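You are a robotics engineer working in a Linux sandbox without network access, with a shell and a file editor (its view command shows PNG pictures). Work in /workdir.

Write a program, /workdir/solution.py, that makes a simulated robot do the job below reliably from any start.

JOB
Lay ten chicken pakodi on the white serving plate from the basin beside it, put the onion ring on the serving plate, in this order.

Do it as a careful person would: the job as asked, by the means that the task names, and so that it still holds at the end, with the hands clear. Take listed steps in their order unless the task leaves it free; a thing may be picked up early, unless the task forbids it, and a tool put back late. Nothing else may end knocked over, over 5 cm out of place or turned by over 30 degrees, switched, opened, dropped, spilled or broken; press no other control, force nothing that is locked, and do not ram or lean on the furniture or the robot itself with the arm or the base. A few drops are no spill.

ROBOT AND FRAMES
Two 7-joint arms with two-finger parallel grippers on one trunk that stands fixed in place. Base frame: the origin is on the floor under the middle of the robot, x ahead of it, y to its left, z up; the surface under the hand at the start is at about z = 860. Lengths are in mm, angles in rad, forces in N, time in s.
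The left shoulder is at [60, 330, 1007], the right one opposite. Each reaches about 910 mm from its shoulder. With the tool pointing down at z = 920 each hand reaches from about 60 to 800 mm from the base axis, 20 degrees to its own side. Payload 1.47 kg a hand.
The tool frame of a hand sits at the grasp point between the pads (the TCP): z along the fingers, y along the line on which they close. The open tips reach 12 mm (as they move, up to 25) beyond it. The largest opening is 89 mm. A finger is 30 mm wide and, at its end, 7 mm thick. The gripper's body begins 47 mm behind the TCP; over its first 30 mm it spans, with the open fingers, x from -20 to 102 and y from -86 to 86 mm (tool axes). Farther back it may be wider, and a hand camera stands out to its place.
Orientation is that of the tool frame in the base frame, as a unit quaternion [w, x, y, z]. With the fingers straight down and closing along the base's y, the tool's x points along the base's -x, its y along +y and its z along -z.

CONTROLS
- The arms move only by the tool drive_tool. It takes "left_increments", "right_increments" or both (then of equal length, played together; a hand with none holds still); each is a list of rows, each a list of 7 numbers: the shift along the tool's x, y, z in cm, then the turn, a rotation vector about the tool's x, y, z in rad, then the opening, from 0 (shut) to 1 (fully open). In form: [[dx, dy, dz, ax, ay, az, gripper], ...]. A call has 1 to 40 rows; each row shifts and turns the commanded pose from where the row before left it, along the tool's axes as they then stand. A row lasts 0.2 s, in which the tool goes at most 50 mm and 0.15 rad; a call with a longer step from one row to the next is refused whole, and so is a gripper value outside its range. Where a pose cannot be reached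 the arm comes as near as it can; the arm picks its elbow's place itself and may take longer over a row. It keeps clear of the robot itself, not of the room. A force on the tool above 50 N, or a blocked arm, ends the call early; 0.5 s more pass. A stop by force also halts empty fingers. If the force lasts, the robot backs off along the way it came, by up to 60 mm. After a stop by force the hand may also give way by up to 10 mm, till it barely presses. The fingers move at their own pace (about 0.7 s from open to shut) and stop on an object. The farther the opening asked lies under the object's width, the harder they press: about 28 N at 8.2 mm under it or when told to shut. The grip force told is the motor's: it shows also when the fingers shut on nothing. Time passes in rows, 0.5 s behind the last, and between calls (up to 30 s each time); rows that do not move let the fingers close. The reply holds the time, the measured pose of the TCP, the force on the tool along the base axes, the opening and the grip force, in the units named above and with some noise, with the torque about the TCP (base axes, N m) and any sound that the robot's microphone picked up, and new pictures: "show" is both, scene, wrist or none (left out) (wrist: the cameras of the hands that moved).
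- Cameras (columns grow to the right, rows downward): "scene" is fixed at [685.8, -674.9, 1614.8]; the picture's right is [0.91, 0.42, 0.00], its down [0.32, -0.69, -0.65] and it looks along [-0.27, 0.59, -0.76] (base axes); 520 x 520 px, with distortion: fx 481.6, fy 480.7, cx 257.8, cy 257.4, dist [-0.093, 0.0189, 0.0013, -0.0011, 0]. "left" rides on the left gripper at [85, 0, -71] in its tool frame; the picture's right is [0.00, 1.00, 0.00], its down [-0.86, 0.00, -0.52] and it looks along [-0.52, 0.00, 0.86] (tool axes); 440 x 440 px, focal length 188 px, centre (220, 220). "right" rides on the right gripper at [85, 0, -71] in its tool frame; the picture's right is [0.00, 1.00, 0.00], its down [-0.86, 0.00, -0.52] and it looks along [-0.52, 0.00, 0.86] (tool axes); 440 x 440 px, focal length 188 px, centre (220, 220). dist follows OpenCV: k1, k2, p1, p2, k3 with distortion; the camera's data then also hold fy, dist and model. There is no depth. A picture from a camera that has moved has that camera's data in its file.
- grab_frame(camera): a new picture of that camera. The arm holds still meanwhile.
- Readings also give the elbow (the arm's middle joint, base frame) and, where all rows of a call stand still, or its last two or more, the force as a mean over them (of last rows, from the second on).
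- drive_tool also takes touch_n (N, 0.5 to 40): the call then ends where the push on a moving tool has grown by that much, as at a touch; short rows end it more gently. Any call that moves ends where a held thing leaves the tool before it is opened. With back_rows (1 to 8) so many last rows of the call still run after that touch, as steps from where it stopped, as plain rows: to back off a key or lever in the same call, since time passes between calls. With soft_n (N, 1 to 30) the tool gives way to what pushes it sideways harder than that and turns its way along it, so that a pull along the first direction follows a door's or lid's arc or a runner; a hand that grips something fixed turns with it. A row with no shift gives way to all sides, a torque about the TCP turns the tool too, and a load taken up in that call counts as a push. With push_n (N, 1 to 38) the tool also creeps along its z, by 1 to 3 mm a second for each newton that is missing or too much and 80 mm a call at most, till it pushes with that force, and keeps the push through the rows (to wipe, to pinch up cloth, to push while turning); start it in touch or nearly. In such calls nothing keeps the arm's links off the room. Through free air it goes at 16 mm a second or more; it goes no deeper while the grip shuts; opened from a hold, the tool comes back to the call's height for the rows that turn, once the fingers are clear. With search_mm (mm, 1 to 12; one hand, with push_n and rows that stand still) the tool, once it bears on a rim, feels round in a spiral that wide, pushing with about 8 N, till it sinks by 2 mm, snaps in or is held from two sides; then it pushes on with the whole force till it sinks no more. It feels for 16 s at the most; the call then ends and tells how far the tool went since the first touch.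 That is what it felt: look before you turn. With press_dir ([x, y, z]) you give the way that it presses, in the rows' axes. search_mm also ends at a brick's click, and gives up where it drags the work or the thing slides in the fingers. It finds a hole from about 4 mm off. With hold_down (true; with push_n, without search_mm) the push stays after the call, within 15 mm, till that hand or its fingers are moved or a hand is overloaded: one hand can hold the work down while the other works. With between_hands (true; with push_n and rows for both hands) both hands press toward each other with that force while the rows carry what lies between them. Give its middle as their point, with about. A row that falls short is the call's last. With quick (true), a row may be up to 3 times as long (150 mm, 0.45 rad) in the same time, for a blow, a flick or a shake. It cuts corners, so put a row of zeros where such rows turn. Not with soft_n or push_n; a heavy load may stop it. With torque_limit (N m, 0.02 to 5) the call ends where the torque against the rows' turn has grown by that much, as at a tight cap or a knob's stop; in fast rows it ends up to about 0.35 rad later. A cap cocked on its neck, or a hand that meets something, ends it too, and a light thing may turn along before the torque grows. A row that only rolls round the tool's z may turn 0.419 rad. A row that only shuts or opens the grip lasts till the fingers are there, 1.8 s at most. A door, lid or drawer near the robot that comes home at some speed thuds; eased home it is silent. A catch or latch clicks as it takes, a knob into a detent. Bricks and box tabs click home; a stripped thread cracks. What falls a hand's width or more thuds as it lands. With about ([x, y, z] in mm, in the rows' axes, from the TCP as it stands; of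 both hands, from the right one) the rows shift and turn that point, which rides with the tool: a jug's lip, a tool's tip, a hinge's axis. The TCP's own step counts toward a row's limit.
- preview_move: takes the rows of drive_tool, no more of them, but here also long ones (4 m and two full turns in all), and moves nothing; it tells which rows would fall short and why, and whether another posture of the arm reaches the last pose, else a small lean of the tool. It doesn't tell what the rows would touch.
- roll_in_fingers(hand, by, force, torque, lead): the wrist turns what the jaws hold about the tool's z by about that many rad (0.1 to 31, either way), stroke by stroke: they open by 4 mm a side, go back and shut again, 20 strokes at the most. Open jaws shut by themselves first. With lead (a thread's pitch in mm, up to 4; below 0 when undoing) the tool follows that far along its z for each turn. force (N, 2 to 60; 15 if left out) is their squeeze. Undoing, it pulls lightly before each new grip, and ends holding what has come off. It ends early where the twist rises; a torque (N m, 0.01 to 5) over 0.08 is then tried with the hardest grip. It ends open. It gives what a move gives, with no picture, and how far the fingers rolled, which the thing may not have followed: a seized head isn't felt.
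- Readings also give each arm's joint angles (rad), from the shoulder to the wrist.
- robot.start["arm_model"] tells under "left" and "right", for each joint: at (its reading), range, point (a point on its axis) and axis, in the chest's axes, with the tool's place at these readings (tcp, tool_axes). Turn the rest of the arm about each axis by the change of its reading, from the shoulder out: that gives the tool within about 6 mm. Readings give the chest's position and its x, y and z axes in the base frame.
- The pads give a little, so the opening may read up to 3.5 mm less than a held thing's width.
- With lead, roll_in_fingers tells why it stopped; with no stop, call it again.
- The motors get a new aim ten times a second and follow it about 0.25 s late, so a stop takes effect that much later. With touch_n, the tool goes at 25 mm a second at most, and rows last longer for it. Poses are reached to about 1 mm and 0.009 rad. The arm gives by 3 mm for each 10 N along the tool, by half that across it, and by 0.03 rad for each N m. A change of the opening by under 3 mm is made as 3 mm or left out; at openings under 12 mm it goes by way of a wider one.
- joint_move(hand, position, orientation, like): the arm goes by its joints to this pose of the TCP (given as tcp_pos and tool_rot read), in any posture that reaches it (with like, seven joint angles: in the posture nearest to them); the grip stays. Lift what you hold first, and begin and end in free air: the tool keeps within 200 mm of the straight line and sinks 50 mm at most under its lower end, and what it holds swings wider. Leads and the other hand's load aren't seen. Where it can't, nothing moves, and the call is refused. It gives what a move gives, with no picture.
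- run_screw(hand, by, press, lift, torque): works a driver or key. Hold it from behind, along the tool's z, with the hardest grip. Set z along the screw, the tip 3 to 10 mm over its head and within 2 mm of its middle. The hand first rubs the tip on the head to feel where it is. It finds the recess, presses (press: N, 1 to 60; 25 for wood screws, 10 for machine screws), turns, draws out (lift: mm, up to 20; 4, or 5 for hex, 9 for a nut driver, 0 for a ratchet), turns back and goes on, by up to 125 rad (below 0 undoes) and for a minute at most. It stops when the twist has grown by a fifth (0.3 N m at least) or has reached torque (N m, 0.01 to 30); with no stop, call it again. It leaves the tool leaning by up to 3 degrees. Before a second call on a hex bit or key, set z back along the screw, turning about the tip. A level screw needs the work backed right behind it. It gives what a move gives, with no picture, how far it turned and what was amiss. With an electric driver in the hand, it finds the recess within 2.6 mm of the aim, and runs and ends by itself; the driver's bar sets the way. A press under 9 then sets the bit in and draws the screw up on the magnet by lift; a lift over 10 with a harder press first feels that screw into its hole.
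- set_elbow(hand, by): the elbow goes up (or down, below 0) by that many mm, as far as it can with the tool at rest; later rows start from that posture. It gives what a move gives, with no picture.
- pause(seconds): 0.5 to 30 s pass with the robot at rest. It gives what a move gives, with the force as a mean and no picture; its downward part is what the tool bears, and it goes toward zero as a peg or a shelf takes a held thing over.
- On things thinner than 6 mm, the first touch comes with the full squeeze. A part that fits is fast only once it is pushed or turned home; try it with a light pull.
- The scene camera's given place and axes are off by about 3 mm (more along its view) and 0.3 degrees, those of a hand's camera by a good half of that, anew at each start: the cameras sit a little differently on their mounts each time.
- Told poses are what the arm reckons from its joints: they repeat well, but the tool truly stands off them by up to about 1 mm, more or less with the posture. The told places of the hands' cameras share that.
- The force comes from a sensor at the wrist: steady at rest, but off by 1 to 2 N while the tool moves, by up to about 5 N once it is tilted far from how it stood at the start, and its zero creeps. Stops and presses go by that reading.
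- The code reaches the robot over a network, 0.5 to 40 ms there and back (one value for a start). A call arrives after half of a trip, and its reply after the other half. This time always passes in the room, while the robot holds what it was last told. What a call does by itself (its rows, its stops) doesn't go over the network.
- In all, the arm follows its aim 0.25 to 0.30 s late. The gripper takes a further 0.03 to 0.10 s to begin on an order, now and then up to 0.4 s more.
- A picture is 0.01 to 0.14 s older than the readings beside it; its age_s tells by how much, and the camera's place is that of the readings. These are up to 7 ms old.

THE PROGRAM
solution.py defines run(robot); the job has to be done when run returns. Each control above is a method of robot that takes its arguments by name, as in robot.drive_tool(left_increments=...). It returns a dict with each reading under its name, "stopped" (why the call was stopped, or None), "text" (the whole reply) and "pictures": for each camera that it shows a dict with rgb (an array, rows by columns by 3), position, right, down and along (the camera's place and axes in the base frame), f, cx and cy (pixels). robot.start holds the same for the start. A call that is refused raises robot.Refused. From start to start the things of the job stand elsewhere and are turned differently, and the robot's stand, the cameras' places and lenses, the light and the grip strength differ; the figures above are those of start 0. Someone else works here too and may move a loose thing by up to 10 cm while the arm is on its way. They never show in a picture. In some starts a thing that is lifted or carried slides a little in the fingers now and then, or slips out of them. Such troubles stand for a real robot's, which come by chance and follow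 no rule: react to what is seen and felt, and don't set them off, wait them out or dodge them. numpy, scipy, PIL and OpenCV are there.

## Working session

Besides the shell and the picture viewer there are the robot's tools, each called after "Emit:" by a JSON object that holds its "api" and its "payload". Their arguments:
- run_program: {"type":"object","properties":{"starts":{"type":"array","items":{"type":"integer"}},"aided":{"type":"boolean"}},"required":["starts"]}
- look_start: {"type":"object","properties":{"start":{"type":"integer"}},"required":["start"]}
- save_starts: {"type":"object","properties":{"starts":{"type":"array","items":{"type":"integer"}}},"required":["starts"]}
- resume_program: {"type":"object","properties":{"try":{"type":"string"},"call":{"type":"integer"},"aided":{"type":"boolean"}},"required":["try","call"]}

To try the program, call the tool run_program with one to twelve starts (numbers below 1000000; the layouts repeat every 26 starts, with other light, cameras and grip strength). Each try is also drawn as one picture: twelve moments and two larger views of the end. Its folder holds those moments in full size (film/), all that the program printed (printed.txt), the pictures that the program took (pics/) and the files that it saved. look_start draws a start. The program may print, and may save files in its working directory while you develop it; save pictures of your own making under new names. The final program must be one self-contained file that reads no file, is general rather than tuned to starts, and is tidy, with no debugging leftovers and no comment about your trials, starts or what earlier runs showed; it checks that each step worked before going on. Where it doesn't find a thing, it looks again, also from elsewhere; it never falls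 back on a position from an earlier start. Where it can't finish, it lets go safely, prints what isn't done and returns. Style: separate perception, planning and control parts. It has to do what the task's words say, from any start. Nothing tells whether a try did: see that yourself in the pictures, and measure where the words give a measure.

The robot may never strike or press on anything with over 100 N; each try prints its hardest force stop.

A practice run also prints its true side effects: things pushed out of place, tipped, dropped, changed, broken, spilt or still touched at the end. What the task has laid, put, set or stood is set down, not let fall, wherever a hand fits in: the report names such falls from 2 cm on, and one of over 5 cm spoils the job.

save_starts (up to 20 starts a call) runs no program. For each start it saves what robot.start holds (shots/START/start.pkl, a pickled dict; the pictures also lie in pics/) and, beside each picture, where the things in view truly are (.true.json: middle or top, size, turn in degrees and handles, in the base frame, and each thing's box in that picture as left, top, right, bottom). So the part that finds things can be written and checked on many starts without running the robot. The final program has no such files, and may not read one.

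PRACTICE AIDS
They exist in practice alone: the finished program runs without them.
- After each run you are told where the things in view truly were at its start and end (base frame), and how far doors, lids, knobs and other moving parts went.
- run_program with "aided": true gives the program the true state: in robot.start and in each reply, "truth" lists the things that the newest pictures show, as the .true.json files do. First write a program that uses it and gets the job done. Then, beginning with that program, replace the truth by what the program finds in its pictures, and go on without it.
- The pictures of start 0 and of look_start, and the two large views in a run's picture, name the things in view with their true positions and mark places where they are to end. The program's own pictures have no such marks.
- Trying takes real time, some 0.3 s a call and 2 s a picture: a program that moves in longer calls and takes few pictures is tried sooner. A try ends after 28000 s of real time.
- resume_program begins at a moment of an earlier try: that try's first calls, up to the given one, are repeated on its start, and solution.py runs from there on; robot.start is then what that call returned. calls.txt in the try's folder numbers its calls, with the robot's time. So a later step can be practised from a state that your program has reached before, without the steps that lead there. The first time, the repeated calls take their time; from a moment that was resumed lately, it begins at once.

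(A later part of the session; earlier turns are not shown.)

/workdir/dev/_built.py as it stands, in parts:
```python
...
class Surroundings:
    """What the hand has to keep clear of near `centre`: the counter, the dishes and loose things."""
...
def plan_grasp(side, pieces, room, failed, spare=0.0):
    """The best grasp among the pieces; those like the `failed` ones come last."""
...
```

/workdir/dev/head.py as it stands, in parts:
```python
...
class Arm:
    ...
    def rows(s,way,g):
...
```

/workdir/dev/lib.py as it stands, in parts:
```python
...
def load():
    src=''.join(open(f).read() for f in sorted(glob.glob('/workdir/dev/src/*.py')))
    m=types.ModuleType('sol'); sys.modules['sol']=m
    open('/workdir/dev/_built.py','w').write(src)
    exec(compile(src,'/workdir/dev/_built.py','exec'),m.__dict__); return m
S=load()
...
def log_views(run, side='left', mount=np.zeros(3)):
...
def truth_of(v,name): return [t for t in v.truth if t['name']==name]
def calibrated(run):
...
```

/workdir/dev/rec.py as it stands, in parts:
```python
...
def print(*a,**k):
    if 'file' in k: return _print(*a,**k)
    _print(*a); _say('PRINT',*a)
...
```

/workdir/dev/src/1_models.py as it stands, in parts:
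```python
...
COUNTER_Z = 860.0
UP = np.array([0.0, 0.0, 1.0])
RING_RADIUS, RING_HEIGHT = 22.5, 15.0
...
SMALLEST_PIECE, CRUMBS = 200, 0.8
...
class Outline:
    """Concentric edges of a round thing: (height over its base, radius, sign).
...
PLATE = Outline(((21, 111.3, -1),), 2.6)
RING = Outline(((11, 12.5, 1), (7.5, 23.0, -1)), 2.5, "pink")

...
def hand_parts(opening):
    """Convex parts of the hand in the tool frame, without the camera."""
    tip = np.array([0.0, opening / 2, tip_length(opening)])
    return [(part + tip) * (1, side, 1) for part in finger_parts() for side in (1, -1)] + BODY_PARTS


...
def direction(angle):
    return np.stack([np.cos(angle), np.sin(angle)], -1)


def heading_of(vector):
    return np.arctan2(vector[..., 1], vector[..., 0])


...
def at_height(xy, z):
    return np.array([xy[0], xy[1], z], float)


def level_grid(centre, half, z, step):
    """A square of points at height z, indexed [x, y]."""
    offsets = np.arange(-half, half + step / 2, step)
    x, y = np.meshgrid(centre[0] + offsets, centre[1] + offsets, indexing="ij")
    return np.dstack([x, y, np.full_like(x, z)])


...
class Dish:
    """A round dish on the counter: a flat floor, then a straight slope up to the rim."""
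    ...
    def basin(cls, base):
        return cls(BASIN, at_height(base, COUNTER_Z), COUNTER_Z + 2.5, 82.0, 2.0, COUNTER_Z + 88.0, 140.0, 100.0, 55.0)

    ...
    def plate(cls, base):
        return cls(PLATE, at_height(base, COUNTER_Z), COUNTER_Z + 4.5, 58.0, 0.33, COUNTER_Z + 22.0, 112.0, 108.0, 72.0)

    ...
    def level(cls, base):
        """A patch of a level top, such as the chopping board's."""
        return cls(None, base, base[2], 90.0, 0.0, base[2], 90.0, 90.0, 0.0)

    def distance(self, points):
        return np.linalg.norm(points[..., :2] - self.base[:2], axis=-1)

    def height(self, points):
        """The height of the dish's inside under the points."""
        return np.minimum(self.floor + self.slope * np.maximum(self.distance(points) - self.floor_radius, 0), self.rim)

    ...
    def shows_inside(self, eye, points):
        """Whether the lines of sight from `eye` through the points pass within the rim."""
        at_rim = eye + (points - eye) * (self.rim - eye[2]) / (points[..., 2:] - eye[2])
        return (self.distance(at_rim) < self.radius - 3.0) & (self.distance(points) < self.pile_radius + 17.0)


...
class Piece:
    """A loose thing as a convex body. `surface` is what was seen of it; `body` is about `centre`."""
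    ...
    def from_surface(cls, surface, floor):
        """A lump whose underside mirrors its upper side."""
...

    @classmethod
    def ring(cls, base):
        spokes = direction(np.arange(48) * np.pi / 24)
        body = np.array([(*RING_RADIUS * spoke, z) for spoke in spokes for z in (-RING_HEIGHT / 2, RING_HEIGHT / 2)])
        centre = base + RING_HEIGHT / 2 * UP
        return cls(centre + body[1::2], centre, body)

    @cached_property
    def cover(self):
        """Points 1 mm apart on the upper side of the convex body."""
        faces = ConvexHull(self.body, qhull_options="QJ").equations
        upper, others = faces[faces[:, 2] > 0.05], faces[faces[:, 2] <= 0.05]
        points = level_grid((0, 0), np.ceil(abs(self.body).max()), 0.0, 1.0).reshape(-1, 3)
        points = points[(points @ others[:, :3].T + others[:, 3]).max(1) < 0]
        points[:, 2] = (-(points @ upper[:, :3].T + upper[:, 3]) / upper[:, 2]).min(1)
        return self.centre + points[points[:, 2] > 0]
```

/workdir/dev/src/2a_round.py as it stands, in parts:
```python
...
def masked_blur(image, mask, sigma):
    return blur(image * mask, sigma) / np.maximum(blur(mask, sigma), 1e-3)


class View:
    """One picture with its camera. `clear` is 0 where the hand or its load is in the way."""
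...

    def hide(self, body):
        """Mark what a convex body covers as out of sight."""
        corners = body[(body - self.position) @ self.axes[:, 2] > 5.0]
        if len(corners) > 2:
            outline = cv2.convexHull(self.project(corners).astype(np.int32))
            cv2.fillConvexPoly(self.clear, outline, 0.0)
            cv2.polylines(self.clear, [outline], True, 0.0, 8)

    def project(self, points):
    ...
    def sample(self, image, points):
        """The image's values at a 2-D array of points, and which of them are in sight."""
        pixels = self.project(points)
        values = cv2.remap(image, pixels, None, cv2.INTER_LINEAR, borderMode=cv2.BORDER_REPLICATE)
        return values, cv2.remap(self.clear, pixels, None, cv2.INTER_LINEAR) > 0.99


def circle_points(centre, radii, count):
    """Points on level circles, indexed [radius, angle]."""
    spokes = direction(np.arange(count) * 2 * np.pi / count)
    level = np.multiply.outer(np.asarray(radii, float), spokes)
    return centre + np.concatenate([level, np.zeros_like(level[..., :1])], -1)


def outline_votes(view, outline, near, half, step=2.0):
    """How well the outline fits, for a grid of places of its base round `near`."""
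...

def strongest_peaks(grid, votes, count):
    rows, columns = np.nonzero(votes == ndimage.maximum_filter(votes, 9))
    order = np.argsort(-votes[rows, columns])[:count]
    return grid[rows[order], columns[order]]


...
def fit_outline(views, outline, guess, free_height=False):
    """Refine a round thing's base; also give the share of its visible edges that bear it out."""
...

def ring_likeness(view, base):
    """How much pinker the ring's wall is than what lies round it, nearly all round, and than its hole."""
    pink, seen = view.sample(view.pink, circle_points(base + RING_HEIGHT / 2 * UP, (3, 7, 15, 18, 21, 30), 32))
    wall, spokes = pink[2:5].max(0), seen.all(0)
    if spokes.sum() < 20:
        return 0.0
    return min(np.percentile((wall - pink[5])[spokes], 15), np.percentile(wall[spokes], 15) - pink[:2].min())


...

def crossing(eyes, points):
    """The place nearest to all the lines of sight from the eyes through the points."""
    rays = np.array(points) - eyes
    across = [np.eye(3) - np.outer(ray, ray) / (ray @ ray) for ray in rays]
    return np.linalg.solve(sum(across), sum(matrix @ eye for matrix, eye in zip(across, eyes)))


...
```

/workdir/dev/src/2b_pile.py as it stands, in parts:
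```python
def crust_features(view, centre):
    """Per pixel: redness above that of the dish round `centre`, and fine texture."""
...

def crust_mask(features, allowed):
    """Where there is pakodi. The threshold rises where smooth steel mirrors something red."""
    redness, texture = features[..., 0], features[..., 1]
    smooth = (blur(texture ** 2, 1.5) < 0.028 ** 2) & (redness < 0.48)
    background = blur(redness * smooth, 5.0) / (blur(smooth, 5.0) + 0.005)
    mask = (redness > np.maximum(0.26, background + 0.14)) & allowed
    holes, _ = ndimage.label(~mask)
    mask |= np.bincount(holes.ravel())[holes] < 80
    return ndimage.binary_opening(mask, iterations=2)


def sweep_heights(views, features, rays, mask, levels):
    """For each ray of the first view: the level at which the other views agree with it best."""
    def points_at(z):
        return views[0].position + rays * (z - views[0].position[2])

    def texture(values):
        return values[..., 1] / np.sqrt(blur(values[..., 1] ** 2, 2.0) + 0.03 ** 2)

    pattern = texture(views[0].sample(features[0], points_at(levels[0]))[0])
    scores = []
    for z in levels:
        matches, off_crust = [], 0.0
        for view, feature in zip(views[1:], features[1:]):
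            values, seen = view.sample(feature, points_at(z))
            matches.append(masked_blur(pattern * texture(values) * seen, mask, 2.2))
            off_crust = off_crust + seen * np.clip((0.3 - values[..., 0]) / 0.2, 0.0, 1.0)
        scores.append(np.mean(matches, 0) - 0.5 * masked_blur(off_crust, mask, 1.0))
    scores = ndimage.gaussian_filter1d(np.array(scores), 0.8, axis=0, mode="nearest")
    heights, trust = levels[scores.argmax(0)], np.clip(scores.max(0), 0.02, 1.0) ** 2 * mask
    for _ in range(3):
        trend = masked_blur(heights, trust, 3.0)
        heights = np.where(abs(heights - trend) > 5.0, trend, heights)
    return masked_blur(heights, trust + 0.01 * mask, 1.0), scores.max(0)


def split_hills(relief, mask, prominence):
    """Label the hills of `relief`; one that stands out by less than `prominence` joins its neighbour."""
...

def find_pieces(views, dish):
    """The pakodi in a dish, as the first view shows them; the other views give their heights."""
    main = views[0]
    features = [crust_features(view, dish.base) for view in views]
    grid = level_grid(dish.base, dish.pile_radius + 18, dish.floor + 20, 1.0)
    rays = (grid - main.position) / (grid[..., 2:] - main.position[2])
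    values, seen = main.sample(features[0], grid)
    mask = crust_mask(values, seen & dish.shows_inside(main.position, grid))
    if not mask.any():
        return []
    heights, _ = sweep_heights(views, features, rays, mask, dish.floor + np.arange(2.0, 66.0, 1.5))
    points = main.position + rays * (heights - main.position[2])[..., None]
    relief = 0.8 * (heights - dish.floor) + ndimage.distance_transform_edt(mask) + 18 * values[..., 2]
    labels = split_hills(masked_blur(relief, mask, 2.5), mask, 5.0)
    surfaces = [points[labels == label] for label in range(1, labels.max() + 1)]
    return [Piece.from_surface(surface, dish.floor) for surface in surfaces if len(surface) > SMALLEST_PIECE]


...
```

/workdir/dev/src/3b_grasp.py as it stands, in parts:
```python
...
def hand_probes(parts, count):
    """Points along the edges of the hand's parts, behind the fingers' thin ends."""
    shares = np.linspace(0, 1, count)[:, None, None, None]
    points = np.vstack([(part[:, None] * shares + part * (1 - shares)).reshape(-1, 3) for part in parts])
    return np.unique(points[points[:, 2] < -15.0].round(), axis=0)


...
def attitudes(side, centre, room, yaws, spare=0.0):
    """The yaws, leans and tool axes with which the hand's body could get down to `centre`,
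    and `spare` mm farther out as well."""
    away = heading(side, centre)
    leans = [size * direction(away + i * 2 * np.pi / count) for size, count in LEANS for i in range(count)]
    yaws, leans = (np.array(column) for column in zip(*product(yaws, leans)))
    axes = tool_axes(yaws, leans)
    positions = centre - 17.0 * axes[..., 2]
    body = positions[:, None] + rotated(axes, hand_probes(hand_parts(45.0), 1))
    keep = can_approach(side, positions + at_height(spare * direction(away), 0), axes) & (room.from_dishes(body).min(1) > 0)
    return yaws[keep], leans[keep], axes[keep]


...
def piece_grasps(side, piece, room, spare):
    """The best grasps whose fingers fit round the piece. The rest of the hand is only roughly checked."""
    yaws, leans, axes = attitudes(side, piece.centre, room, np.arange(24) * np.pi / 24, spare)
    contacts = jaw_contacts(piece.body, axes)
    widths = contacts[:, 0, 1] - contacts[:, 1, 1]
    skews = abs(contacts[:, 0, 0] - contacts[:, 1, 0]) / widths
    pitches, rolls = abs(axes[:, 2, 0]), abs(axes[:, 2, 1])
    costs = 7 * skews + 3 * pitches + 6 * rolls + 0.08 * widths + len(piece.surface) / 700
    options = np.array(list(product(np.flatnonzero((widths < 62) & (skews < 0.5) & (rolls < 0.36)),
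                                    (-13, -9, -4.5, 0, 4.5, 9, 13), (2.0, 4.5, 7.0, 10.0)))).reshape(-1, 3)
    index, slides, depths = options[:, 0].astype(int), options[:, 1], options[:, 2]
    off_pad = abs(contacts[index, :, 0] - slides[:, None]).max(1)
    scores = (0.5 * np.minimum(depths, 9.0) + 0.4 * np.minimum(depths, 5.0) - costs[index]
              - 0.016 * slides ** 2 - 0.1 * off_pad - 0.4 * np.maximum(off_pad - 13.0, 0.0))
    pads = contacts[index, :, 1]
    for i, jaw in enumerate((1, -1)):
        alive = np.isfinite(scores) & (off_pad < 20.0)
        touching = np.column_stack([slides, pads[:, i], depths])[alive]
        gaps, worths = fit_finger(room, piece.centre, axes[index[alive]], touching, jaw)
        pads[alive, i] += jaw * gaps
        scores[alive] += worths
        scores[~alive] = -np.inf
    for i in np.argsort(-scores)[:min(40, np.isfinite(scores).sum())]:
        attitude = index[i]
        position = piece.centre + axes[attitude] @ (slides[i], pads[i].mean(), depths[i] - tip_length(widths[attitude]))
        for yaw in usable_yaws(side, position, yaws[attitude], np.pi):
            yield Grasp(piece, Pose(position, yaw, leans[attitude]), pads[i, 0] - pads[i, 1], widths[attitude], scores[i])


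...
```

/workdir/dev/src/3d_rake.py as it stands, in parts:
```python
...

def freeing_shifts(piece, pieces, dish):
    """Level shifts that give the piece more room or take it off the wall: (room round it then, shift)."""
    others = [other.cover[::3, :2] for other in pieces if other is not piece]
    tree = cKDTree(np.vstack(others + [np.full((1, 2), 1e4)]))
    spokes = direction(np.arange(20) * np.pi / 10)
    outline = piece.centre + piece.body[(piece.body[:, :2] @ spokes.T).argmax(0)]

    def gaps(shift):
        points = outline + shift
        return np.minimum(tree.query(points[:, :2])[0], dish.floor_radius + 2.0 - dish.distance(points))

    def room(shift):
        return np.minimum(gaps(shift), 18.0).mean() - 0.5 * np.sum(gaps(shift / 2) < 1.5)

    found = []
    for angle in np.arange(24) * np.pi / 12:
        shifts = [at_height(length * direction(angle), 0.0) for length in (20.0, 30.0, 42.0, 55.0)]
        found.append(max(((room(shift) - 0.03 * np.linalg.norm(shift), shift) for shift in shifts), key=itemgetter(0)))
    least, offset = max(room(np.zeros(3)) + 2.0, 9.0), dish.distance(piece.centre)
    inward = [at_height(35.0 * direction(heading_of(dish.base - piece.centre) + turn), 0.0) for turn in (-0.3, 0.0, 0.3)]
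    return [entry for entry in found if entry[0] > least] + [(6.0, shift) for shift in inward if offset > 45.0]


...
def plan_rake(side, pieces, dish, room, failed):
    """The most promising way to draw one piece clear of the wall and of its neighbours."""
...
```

```bash
cd /workdir && cat > dev/t22.py <<'E'
import sys; sys.path.insert(0,'/workdir/dev')
from lib import *
import json
cases=[]
for s in range(26):
    d=pickle.load(open(f'shots/{s}/start.pkl','rb'))
    t=[x for x in json.load(open(f'shots/{s}/pics/000_scene.true.json'))['things'] if x['name']=='onion ring'][0]
    cases.append((s,S.View(d['pictures']['scene']),np.array([520,-100,880.]),560,np.array(t['centre'])))
V,log,b,m,s=calibrated('013_start0'); VR,_=log_views('013_start0','right')
for v in V+VR:
    if v.call in (215,217,219,221,223,235,237,239,242,244,246,258,260,262,274,276,278,280):
        t=np.array(truth_of(v,'onion ring')[0]['centre']); cases.append((v.call,v,S.at_height(t,872.),130,t))
def like(v,base,h):
    x,seen=v.sample(v.mix,S.circle_points(base+h*S.UP,(0,6,15,18,28),32))
    wall,sp=x[2:4].max(0),seen.all(0)
    if sp.sum()<20: return 0
    return np.percentile(np.minimum(wall-x[4],wall-x[:2].mean())[sp],15)
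for kl,kp,edges,tol,h in ((1,0,((15,13,1),(15,20.3,-1)),1.3,15),(1,1,((15,13,1),(15,21.5,-1)),1.6,15),(.5,1,((15,13,1),(13,22,-1)),1.8,14),(.3,1,((14,13,1),(11,22.5,-1)),2,13)):
    O=S.Outline(edges,tol,'mix'); rows=[]
    for name,v,near,half,t in cases:
        v.mix=(kl*v.light+kp*v.pink).astype(np.float32)
        grid,votes=S.outline_votes(v,O,near,half)
        pk=S.strongest_peaks(grid,votes,8); c=[]
        for p in pk:
            f,sup=S.fit_outline([v],O,p); vt=votes[(abs(grid-p).sum(-1)<1e-6)][0]
            c.append((vt,sup,like(v,f,h),np.linalg.norm(f[:2]-t[:2])<18))
        g=[x for x in c if x[3]]; bd=[x for x in c if not x[3]]
        rows.append((name,g[0][:3] if g else (0,0,0),np.max([x[:3] for x in bd],0), max([x[0] for x in bd if x[2]>0.15],default=0)))
    print(kl,kp,edges)
    for nm,sel in (('scene',rows[:26]),('hand',rows[26:])):
        G=np.array([r[1] for r in sel]); B=np.array([r[2] for r in sel])
        print('  ',nm,'good min',G.min(0).round(2),'2nd',np.sort(G,0)[1].round(2),'bad max',B.max(0).round(2),'bad vote given like',round(max(r[3] for r in sel),2),'weak',[(r[0],np.round(r[1],2).tolist()) for r in sel if r[1][0]<.5 or r[1][2]<.2])
E
python dev/t22.py
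```

```text
1 0 ((15, 13, 1), (15, 20.3, -1))
   scene good min [0. 0. 0.] 2nd [0.84 0.4  0.55] bad max [0.9  0.83 0.78] bad vote given like 0.9 weak [(17, [0, 0, 0])]
   hand good min [ 0.4   0.47 -0.33] 2nd [ 0.53  0.6  -0.05] bad max [0.56 0.75 0.45] bad vote given like 0.56 weak [(244, [0.71, 0.98, 0.2]), (246, [0.72, 0.95, 0.2]), (274, [0.53, 0.69, -0.05]), (276, [0.59, 0.6, -0.05]), (278, [0.4, 0.47, -0.33]), (237, [0.64, 0.9, 0.18]), (239, [0.66, 0.88, 0.18])]
1 1 ((15, 13, 1), (15, 21.5, -1))
   scene good min [0. 0. 0.] 2nd [0.87 0.64 0.66] bad max [0.92 0.99 1.58] bad vote given like 0.92 weak [(17, [0, 0, 0])]
   hand good min [0.58 0.51 0.03] 2nd [0.64 0.52 0.25] bad max [0.64 0.73 0.34] bad vote given like 0.64 weak [(276, [0.58, 0.64, 0.03])]
0.5 1 ((15, 13, 1), (13, 22, -1))
   scene good min [0. 0. 0.] 2nd [0.69 0.75 0.05] bad max [0.87 0.94 0.87] bad vote given like 0.87 weak [(1, [0.81, 0.82, 0.17]), (3, [0.7, 0.81, 0.06]), (17, [0, 0, 0]), (24, [0.69, 0.8, 0.05])]
   hand good min [0.66 0.67 0.03] 2nd [0.66 0.7  0.29] bad max [0.6  0.76 0.21] bad vote given like 0.6 weak [(276, [0.66, 0.7, 0.03])]
0.3 1 ((14, 13, 1), (11, 22.5, -1))
   scene good min [ 0.    0.   -0.23] 2nd [ 0.62  0.67 -0.22] bad max [0.83 0.91 0.64] bad vote given like 0.83 weak [(1, [0.81, 0.85, -0.03]), (3, [0.69, 0.77, -0.22]), (7, [0.65, 0.7, 0.14]), (8, [0.82, 0.86, 0.04]), (14, [0.79, 0.86, -0.01]), (16, [0.62, 0.67, 0.01]), (17, [0, 0, 0]), (24, [0.7, 0.8, -0.23])]
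   hand good min [0.6 0.7 0.1] 2nd [0.64 0.73 0.28] bad max [0.59 0.7  0.11] bad vote given like 0 weak [(276, [0.66, 0.73, 0.1])]
```

```bash
cd /workdir && sed -i 's/t\[:2\])<18))/t[:2])<(28 if half>200 else 18)))/' dev/t22.py && sed -i 's/for kl,kp,edges,tol,h in .*/for kl,kp,edges,tol,h in ((1,1,((15,13,1),(15,21.5,-1)),1.6,15),(.7,1,((15,13,1),(14,22,-1)),1.8,15),(.5,1,((15,13,1),(15,22,-1)),1.8,15)):/' dev/t22.py && python dev/t22.py; python - <<'E'
import json
print([x for x in json.load(open(f'/workdir/shots/17/pics/000_scene.true.json'))['things'] if x['name']=='onion ring'])
E
```

```text
1 1 ((15, 13, 1), (15, 21.5, -1))
   scene good min [0.87 0.64 0.66] 2nd [0.88 0.83 0.67] bad max [0.73 0.72 0.45] bad vote given like 0.73 weak []
   hand good min [0.58 0.51 0.03] 2nd [0.64 0.52 0.25] bad max [0.64 0.73 0.34] bad vote given like 0.64 weak [(276, [0.58, 0.64, 0.03])]
0.7 1 ((15, 13, 1), (14, 22, -1))
   scene good min [0.81 0.8  0.3 ] 2nd [0.81 0.82 0.31] bad max [0.71 0.81 0.34] bad vote given like 0.71 weak []
   hand good min [0.63 0.6  0.08] 2nd [0.67 0.64 0.28] bad max [0.62 0.79 0.32] bad vote given like 0.62 weak [(276, [0.63, 0.77, 0.08])]
0.5 1 ((15, 13, 1), (15, 22, -1))
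   scene good min [0.76 0.56 0.04] 2nd [0.76 0.71 0.08] bad max [0.69 0.78 0.27] bad vote given like 0.69 weak [(1, [0.8, 0.82, 0.19]), (3, [0.76, 0.91, 0.08]), (8, [0.8, 0.81, 0.19]), (24, [0.76, 0.91, 0.04])]
   hand good min [0.66 0.65 0.13] 2nd [0.66 0.71 0.29] bad max [0.61 0.77 0.23] bad vote given like 0.61 weak [(276, [0.66, 0.73, 0.13])]
[{'name': 'onion ring', 'centre': [519.0, -336.0, 887.0], 'size': [45.0, 43.0, 15.0], 'yaw': -85.0, 'tilt': 0, 'foot_top_z': [880.0, 895.0], 'box': [137, 201, 156, 218]}]
```

```bash
cd /workdir && python - <<'E'
p='dev/src/1_models.py'; s=open(p).read()
s=s.replace('RING = Outline(((11, 12.5, 1), (7.5, 23.0, -1)), 2.5, "pink")','RING = Outline(((15, 13.0, 1), (15, 21.5, -1)), 1.6, "onion")')
open(p,'w').write(s)
p='dev/src/2a_round.py'; s=open(p).read()
s=s.replace('''    def hide(self, body):''','''    @cached_property
    def onion(self):
        return self.light + self.pink

    def hide(self, body):''')
a=s.index('def ring_likeness'); b=s.index('def crossing')
s=s[:a]+'''def ring_contrast(view, channel, base):
    """How far the ring's cut face stands out from its hole and its surroundings, most of the way round."""
    values, seen = view.sample(channel, circle_points(base + RING_HEIGHT * UP, (0, 6, 15, 18, 21, 29), 32))
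    face = values[2:5].max(0)
    contrast = np.minimum(face - values[:2].min(), face - values[5])[seen.all(0)]
    return np.percentile(contrast, 20) if len(contrast) > 20 else 0.0


def find_ring(view, near, half, least_vote=0.78):
    """The onion ring's base, at the height of `near`. Where no slices lie about, a lower vote will do."""
    grid, votes = outline_votes(view, RING, near, half)
    for peak in strongest_peaks(grid, np.where(votes > least_vote, votes, np.nan), 6):
        base, support = fit_outline([view], RING, peak)
        if support > 0.4 and ring_contrast(view, view.onion, base) > 0.15 and ring_contrast(view, view.pink, base) > 0.05:
            return base
    return None


'''+s[b:]
s=s.replace('''def strongest_peaks(grid, votes, count):
    rows, columns = np.nonzero(votes == ndimage.maximum_filter(votes, 9))''','''def strongest_peaks(grid, votes, count, least=0.0):
    rows, columns = np.nonzero((votes == ndimage.maximum_filter(votes, 9)) & (votes > least))''')
s=s.replace('strongest_peaks(grid, np.where(votes > least_vote, votes, np.nan), 6)','strongest_peaks(grid, votes, 6, least_vote)')
open(p,'w').write(s)
s=open('dev/t22.py').read()
s=s[:s.index('def like')]+'''
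out=[]
for name,v,near,half,t in cases:
    grid,votes=S.outline_votes(v,S.RING,near,half); p=S.strongest_peaks(grid,votes,1)[0]; f,sup=S.fit_outline([v],S.RING,p)
    r=S.find_ring(v,near,half); r2=S.find_ring(v,near,half,.5)
    out.append('%s v%.2f s%.2f o%.2f p%.2f %s%s'%(name,votes.max(),sup,S.ring_contrast(v,v.onion,f),S.ring_contrast(v,v.pink,f),'-' if r is None else '+','-' if r2 is None else '+'))
for i in range(0,len(out),4): print(' | '.join(out[i:i+4]))
for calls in ((217,219,221),(235,237,239),(242,244,246),(258,260,262),(274,276,278,280)):
    vs=[v for v in V+VR if v.call in calls]; t=np.array(truth_of(vs[0],'onion ring')[0]['centre'])
    f=[S.find_ring(v,S.at_height(t,872.),130,.5) for v in vs]
    ok=[(v.position,x+15*S.UP) for v,x in zip(vs,f) if x is not None]
    if len(ok)>1: print('   ',t,(S.crossing(np.array([o[0] for o in ok]),[o[1] for o in ok])-7.5*S.UP-t).round(1))
'''
open('dev/t22.py','w').write(s)
E
python dev/t22.py
```

```text
0 v0.93 s0.85 o2.60 p1.31 ++ | 1 v0.89 s0.96 o1.44 p0.73 ++ | 2 v0.91 s0.98 o1.75 p0.36 ++ | 3 v0.89 s0.91 o1.00 p-0.14 -+
4 v0.93 s1.00 o2.08 p1.21 ++ | 5 v0.93 s0.99 o2.47 p1.53 ++ | 6 v0.92 s0.89 o2.67 p1.61 ++ | 7 v0.88 s0.92 o1.36 p-0.12 -+
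8 v0.87 s0.94 o1.72 p1.03 ++ | 9 v0.94 s1.00 o2.40 p1.34 ++ | 10 v0.93 s0.94 o2.20 p1.35 ++ | 11 v0.89 s0.83 o1.61 p-0.07 -+
12 v0.89 s0.93 o1.86 p0.30 ++ | 13 v0.94 s0.98 o2.19 p1.26 ++ | 14 v0.91 s1.00 o1.67 p0.52 ++ | 15 v0.91 s0.94 o1.78 p0.66 ++
16 v0.89 s0.87 o1.21 p-0.16 -+ | 17 v0.92 s0.99 o1.97 p0.59 ++ | 18 v0.92 s0.97 o2.35 p1.42 ++ | 19 v0.89 s0.85 o1.50 p-0.02 -+
20 v0.94 s0.86 o2.66 p1.47 ++ | 21 v0.88 s0.64 o1.49 p0.28 ++ | 22 v0.93 s0.89 o2.60 p1.42 ++ | 23 v0.92 s0.91 o1.96 p0.53 ++
24 v0.89 s0.93 o1.04 p-0.06 -+ | 25 v0.93 s0.96 o2.14 p0.89 ++ | 242 v0.81 s0.51 o0.59 p0.35 ++ | 244 v0.82 s0.60 o0.55 p0.36 ++
246 v0.80 s0.70 o0.53 p0.28 ++ | 258 v0.89 s0.98 o1.93 p0.56 ++ | 260 v0.88 s0.94 o1.83 p0.52 ++ | 262 v0.92 s0.74 o1.87 p0.53 ++
274 v0.66 s0.64 o0.35 p0.41 -+ | 276 v0.58 s0.64 o0.10 p0.31 -- | 278 v0.64 s0.68 o0.43 p0.39 -+ | 280 v0.78 s0.62 o0.62 p0.50 -+
215 v0.92 s0.98 o1.68 p0.88 ++ | 217 v0.93 s0.99 o1.69 p0.86 ++ | 219 v0.90 s0.89 o1.36 p0.51 ++ | 221 v0.91 s0.79 o1.79 p0.92 ++
223 v0.93 s0.85 o2.30 p1.23 ++ | 235 v0.80 s0.52 o0.52 p0.32 ++ | 237 v0.76 s0.57 o0.54 p0.34 -+ | 239 v0.80 s0.60 o0.54 p0.35 ++
    [ 548. -423.  887.] [ 0.2  1.4 -1.6]
    [581. 169. 872.] [-0.6  1.1 -0.7]
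    [581. 169. 872.] [ 0.9 -0.1  0.7]
    [477.  13. 867.] [ 0.8 -0.6 -3.1]
    [606. -83. 885.] [  2.7   1.2 -10.5]
```

```bash
cd /workdir && python - <<'E'
p='dev/src/2a_round.py'; s=open(p).read()
a=s.index('def find_ring'); b=s.index('def crossing')
s=s[:a]+'''def find_ring(view, near, half, among_slices=True):
    """The onion ring's base, at the height of `near`. Away from the slices it may also lie aslant."""
    least_vote, channel, least_contrast = (0.78, view.onion, 0.5) if among_slices else (0.5, view.pink, 0.15)
    grid, votes = outline_votes(view, RING, near, half)
    for peak in strongest_peaks(grid, votes, 6, least_vote):
        base, support = fit_outline([view], RING, peak)
        if support > 0.4 and ring_contrast(view, channel, base) > least_contrast:
            return base
    return None


'''+s[b:]
open(p,'w').write(s)

p='dev/src/2b_pile.py'; s=open(p).read()
a=s.index('def find_pieces')
s=s[:a]+'''def lumps(views, features, grid, mask, floor):
    """Split what `mask` marks on the first view's `grid` into pieces; the other views give their heights."""
    if not mask.any():
        return []
    eye = views[0].position
    rays = (grid - eye) / (grid[..., 2:] - eye[2])
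    heights = sweep_heights(views, features, rays, mask, floor + np.arange(0.5, 66.0, 1.5))
    points = eye + rays * (heights - eye[2])[..., None]
    light = views[0].sample(features[0], grid)[0][..., 2]
    relief = 0.8 * (heights - floor) + ndimage.distance_transform_edt(mask) + 18 * light
    labels = split_hills(masked_blur(relief, mask, 2.5), mask, 5.0)
    surfaces = [points[labels == label] for label in range(1, labels.max() + 1)]
    return [Piece.from_surface(surface, floor) for surface in surfaces
            if len(surface) > SMALLEST_PIECE and np.percentile(surface[:, 2], 75) > floor + 9.0]


def find_pieces(views, dish):
    """The pakodi in a dish."""
    features = [crust_features(view, dish.base) for view in views]
    grid = level_grid(dish.base, dish.pile_radius + 18, dish.floor + 20, 1.0)
    values, seen = views[0].sample(features[0], grid)
    mask = crust_mask(values, seen & dish.shows_inside(views[0].position, grid))
    return lumps(views, features, grid, mask, dish.floor)


def roughness_features(view, plate):
    """As crust_features, with roughness for redness: the counter is as red as the pakodi, but smoother."""
    redness, _, light = np.moveaxis(crust_features(view, plate.base, -0.1), -1, 0)
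    red = ndimage.binary_erosion(fill_holes(redness > 0.36), iterations=2) * view.clear
    texture = red * (masked_blur(light, red, 0.6) - masked_blur(light, red, 2.5))
    roughness = 5.0 * np.sqrt(masked_blur(texture ** 2, red, 1.5)) * ndimage.binary_dilation(red, iterations=2)
    return np.dstack([roughness, texture, light]).astype(np.float32)


def find_strays(views, centre, basin, plate):
    """Pakodi round `centre` that lie on the counter or on the plate's border."""
    for view in views:
        view.hide(basin.body)
    features = [roughness_features(view, plate) for view in views]
    grid = level_grid(centre, 140.0, COUNTER_Z + 20.0, 1.0)
    values, seen = views[0].sample(features[0], grid)
    mask = ndimage.binary_opening(fill_holes((values[..., 0] > 0.3) & seen), iterations=4)
    return [piece for piece in lumps(views, features, grid, ndimage.binary_erosion(mask), COUNTER_Z)
            if not plate.holds(piece)]


def still_there(view, pieces, dish):
    """Whether the view shows crust wherever it shows the places at which the pieces were found."""
    redness = crust_features(view, dish.base)[..., 0]
    samples = [view.sample(redness, piece.surface[None]) for piece in pieces]
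    return all(np.mean(values[seen] > 0.26) > 0.8 for values, seen in samples if seen.mean() > 0.3)


'''
s=s.replace('''    holes, _ = ndimage.label(~mask)
    mask |= np.bincount(holes.ravel())[holes] < 80
    return ndimage.binary_opening(mask, iterations=2)''','''    return ndimage.binary_opening(fill_holes(mask), iterations=2)''')
s=s.replace('''def crust_mask''','''def fill_holes(mask):
    holes, _ = ndimage.label(~mask)
    return mask | (np.bincount(holes.ravel())[holes] < 80)


def crust_mask''')
s=s.replace("return masked_blur(heights, trust + 0.01 * mask, 1.0), scores.max(0)","return masked_blur(heights, trust + 0.01 * mask, 1.0)")
s=s.replace("crust_features(view, plate.base, -0.1)","crust_features(view, plate.base)")
open(p,'w').write(s)
p='dev/src/1_models.py'; s=open(p).read()
s=s.replace('''    def height(self, points):''','''    def holds(self, piece):
        """Whether the piece lies well inside the dish."""
        return self.distance(piece.centre) < self.pile_radius - 20.0

    def height(self, points):''')
open(p,'w').write(s)
E
cat > dev/t23.py <<'E'
import sys,time; sys.path.insert(0,'/workdir/dev')
from lib import *
V,log,b,m,s=calibrated('013_start0'); B=S.Dish.basin([620.4,-87.7]); P=S.Dish.plate([613,201.3])
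h=S.heading_of(P.base-B.base); ims=[]
for calls,c in (((178,180,182),B.base[:2]+215*S.direction(h)),((186,188,190),B.base[:2]+215*S.direction(h+.8)),((194,196,198),B.base[:2]+215*S.direction(h-.8)),((202,204,206),P.base),((258,260,262),(485,15)),((242,244,246),P.base)):
    vs=[v for v in V if v.call in calls]; t0=time.time()
    ps=S.find_strays(vs,S.at_height(c,860),B,P)
    print(calls,[(p.centre.round().tolist(),len(p.surface)) for p in ps],round(time.time()-t0,1))
    im=vs[0].rgb.astype(np.uint8).copy(); im[vs[0].clear<.5]//=2
    for p in ps:
        cv2.polylines(im,[cv2.convexHull(vs[0].project(p.centre+p.body).astype(np.int32))],True,(0,255,0),1)
        room=S.Surroundings([B,P],p.centre,[q.cover for q in ps]); g=S.plan_grasp('left',[p],room,[])
        print('    ',None if g is None else (round(g.score,1),round(g.pose.yaw,2),g.pose.lean.round(2),round(g.width)))
    ims.append(im)
cv2.imwrite('dev/a.png',np.vstack([np.hstack(ims[:3]),np.hstack(ims[3:6])])[...,::-1])
E
python dev/t23.py
```

```text
(178, 180, 182) [([558.0, 66.0, 876.0], 1426), ([605.0, 49.0, 869.0], 859)] 0.6
     None
     (np.float64(1.4), np.float64(1.7), array([ 0.03, -0.66]), 32)
(186, 188, 190) [([547.0, 61.0, 877.0], 1463)] 0.6
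     None
(194, 196, 198) [] 0.6
(202, 204, 206) [([547.0, 70.0, 875.0], 230), ([571.0, 74.0, 876.0], 613), ([606.0, 60.0, 868.0], 217)] 0.6
     (np.float64(6.3), np.float64(0.13), array([ 0.21, -0.34]), 17)
     (np.float64(5.0), np.float64(-0.79), array([ 0.36, -0.55]), 22)
     None
(258, 260, 262) [([547.0, 58.0, 875.0], 1545)] 0.6
     None
(242, 244, 246) [([544.0, 71.0, 875.0], 421), ([572.0, 73.0, 876.0], 553), ([606.0, 60.0, 867.0], 211)] 0.6
     (np.float64(6.5), np.float64(0.13), array([ 0.21, -0.34]), 16)
     (np.float64(6.7), np.float64(-0.79), array([ 0.29, -0.44]), 19)
     None
```

View /workdir/dev/a.png

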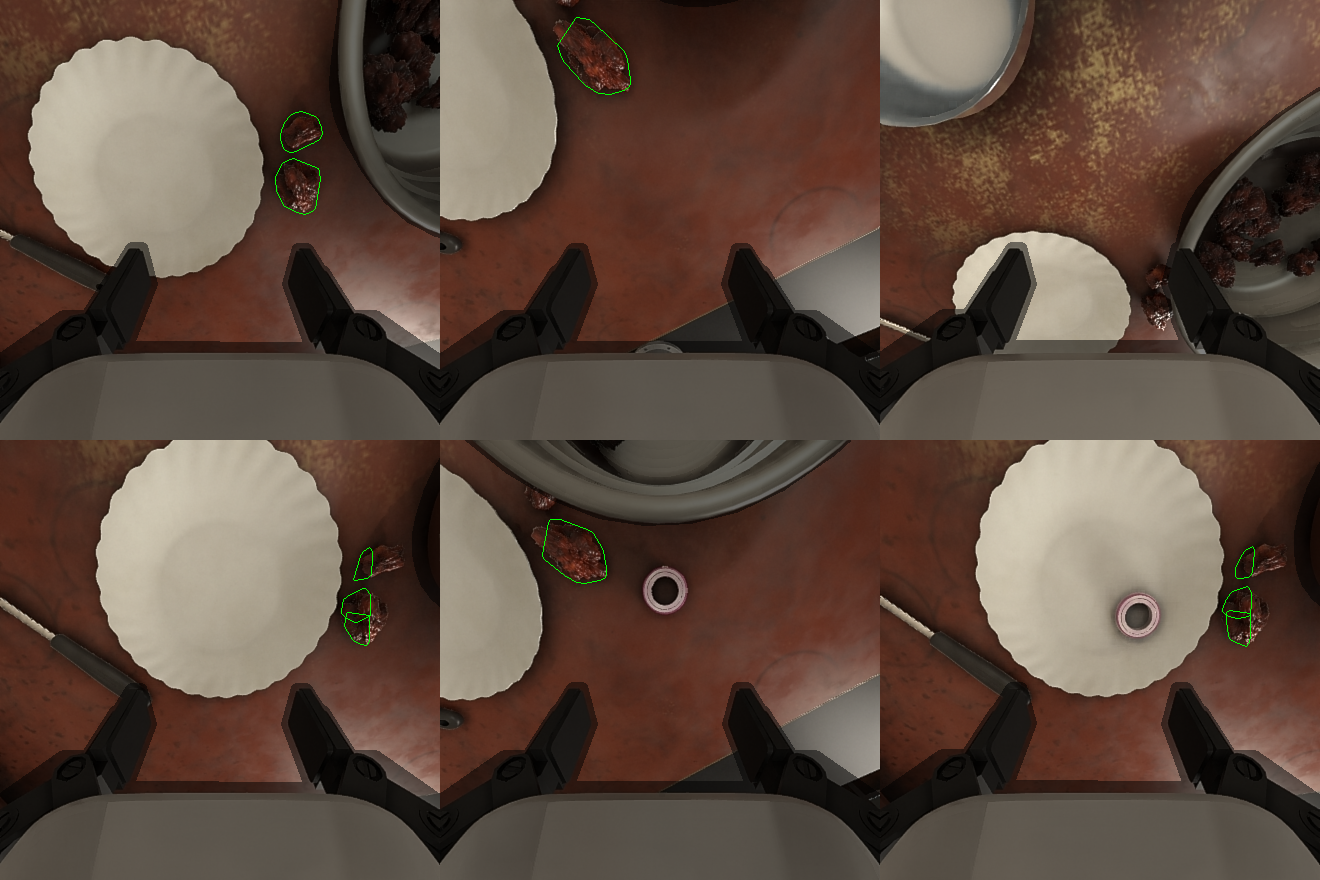

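```bash
cd /workdir && python - <<'E'
p='dev/src/3d_rake.py'; s=open(p).read()
s=s.replace('''def freeing_shifts(''','''def ground_for(piece, basin, plate):
    """Where a stray piece is best drawn to: the plate if it lies on it, else the nearest open counter."""
    if plate.distance(piece.centre) < plate.radius - 5.0:
        return plate
    spots = level_grid(piece.centre, 200.0, COUNTER_Z, 10.0).reshape(-1, 3)
    spots = spots[(basin.distance(spots) > basin.radius + 75.0) & (plate.distance(spots) > plate.radius + 55.0)]
    return Dish.level(spots[np.argmin(np.linalg.norm(spots - piece.centre, axis=1) + 0.2 * spots[:, 0])])


def freeing_shifts(''')
open(p,'w').write(s)
p='dev/src/3b_grasp.py'; s=open(p).read()
s=s.replace("hand_probes(hand_parts(45.0), 1))","hand_probes(hand_parts(45.0)[:-1], 1))").replace("(widths < 62)","(widths < 70)")
open(p,'w').write(s)
E
cat > dev/t23.py <<'E'
import sys,time; sys.path.insert(0,'/workdir/dev')
from lib import *
from dataclasses import replace
V,log,b,m,s=calibrated('013_start0'); B=S.Dish.basin([620.4,-87.7]); P=S.Dish.plate([613,201.3])
v=[v for v in V if v.call==186][0]
for px in ((300,345),(435,232)):
    r=v.rays(np.array([px],float))[0]; print('edge',(v.position+r*(860-v.position[2])/r[2]).round())
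h=S.heading_of(P.base-B.base)
vs=[v for v in V if v.call in (178,180,182)]
ps=S.find_strays(vs,S.at_height(B.base[:2]+215*S.direction(h),860),B,P)
for p0 in ps:
  for r,a in ((None,0),(120,0),(135,0),(150,0),(125,.4),(140,.4),(125,-.5),(150,-.5)):
    d=np.zeros(3) if r is None else S.at_height(B.base[:2]+r*S.direction(h+a)-p0.centre[:2],0)
    p=S.Piece(p0.surface+d,p0.centre+d,p0.body); txt=''
    for step in range(4):
        room=S.Surroundings([B,P],p.centre,[p.cover]); g=S.plan_grasp('left',[p],room,[])
        txt+=' G:%s'%(None if g is None else round(g.score,1))
        if g is not None and g.score>4: break
        k=S.plan_rake('left',[p],S.ground_for(p,B,P),room,[])
        if k is None: txt+=' R:none'; break
        d=(k.path[-1].position-k.pose.position)*(.8,.8,0); txt+=' R:%.1f%s'%(k.score,d[:2].round())
        p=S.Piece(p.surface+d,p.centre+d,p.body)
    print(len(p.surface),r,a,txt)
E
python dev/t23.py
```

```text
edge [161. 110. 860.]
edge [ 243. -108.  860.]
1426 None 0  G:8.8
1426 120 0  G:None R:6.2[-31.   2.] G:2.2 R:none
1426 135 0  G:5.7
1426 150 0  G:7.4
1426 125 0.4  G:-0.3 R:none
1426 140 0.4  G:None R:5.8[-31.   5.] G:None R:none
1426 125 -0.5  G:None R:none
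1426 150 -0.5  G:None R:none
859 None 0  G:4.1
859 120 0  G:None R:3.8[-31.   2.] G:None R:none
859 135 0  G:3.2 R:none
859 150 0  G:None R:none
859 125 0.4  G:None R:none
859 140 0.4  G:4.5
859 125 -0.5  G:None R:none
859 150 -0.5  G:None R:none
```

```bash
cd /workdir && sed -i 's/^LEANS = .*/LEANS = ((0.0, 1), (0.13, 6), (0.26, 12), (0.4, 12), (0.53, 16), (0.66, 16), (0.8, 20), (0.95, 20))/' dev/src/3b_grasp.py && time python dev/t23.py | tail -16
```

```text
1426 None 0  G:8.8
1426 120 0  G:2.1 R:7.2[-31.   2.] G:4.6
1426 135 0  G:5.6
1426 150 0  G:7.4
1426 125 0.4  G:4.1
1426 140 0.4  G:6.3
1426 125 -0.5  G:None R:none
1426 150 -0.5  G:4.8
859 None 0  G:5.1
859 120 0  G:None R:none
859 135 0  G:4.9
859 150 0  G:None R:none
859 125 0.4  G:2.0 R:0.9[-47.   0.] G:None R:none
859 140 0.4  G:5.0
859 125 -0.5  G:None R:none
859 150 -0.5  G:4.3
real	0m12.832s
user	0m13.697s
sys	0m1.207s
```

```bash
cd /workdir && python - <<'E'
import json,numpy as np,collections
near=collections.defaultdict(list)
for s in range(26):
    T={}
    for cam in ('scene','left','right'):
        for x in json.load(open(f'shots/{s}/pics/000_{cam}.true.json'))['things']:
            c=x.get('centre') or x.get('top')
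            if c: T[(x['name'],tuple(c))]=x
    g=lambda n:[np.array(k[1]) for k in T if k[0]==n]
    r=g('onion ring')[0]; p=g('serving plate')[0]
    for (n,c),x in T.items():
        if n not in('chicken pakodi',):
            near[n].append((np.linalg.norm(np.array(c)[:2]-r[:2]),np.linalg.norm(np.array(c)[:2]-p[:2]),x.get('size'),x.get('foot_top_z')))
for n,v in near.items(): print(n,len(v),'ring %.0f plate %.0f'%(min(a[0] for a in v),min(a[1] for a in v)),v[0][2],v[0][3])
E
```

```text
serving plate 26 ring 610 plate 0 [224.0, 224.0, 22.0] [860.0, 882.0]
onion ring 26 ring 0 plate 610 [45.0, 43.0, 15.0] [880.0, 895.0]
pakodi basin 6 ring 342 plate 274 [280.0, 280.0, 88.0] [860.0, 948.0]
onion slice 45 ring 103 plate 507 [25.0, 11.0, 4.0] [880.0, 884.0]
middle table drawer 1 ring 382 plate 340 None None
```

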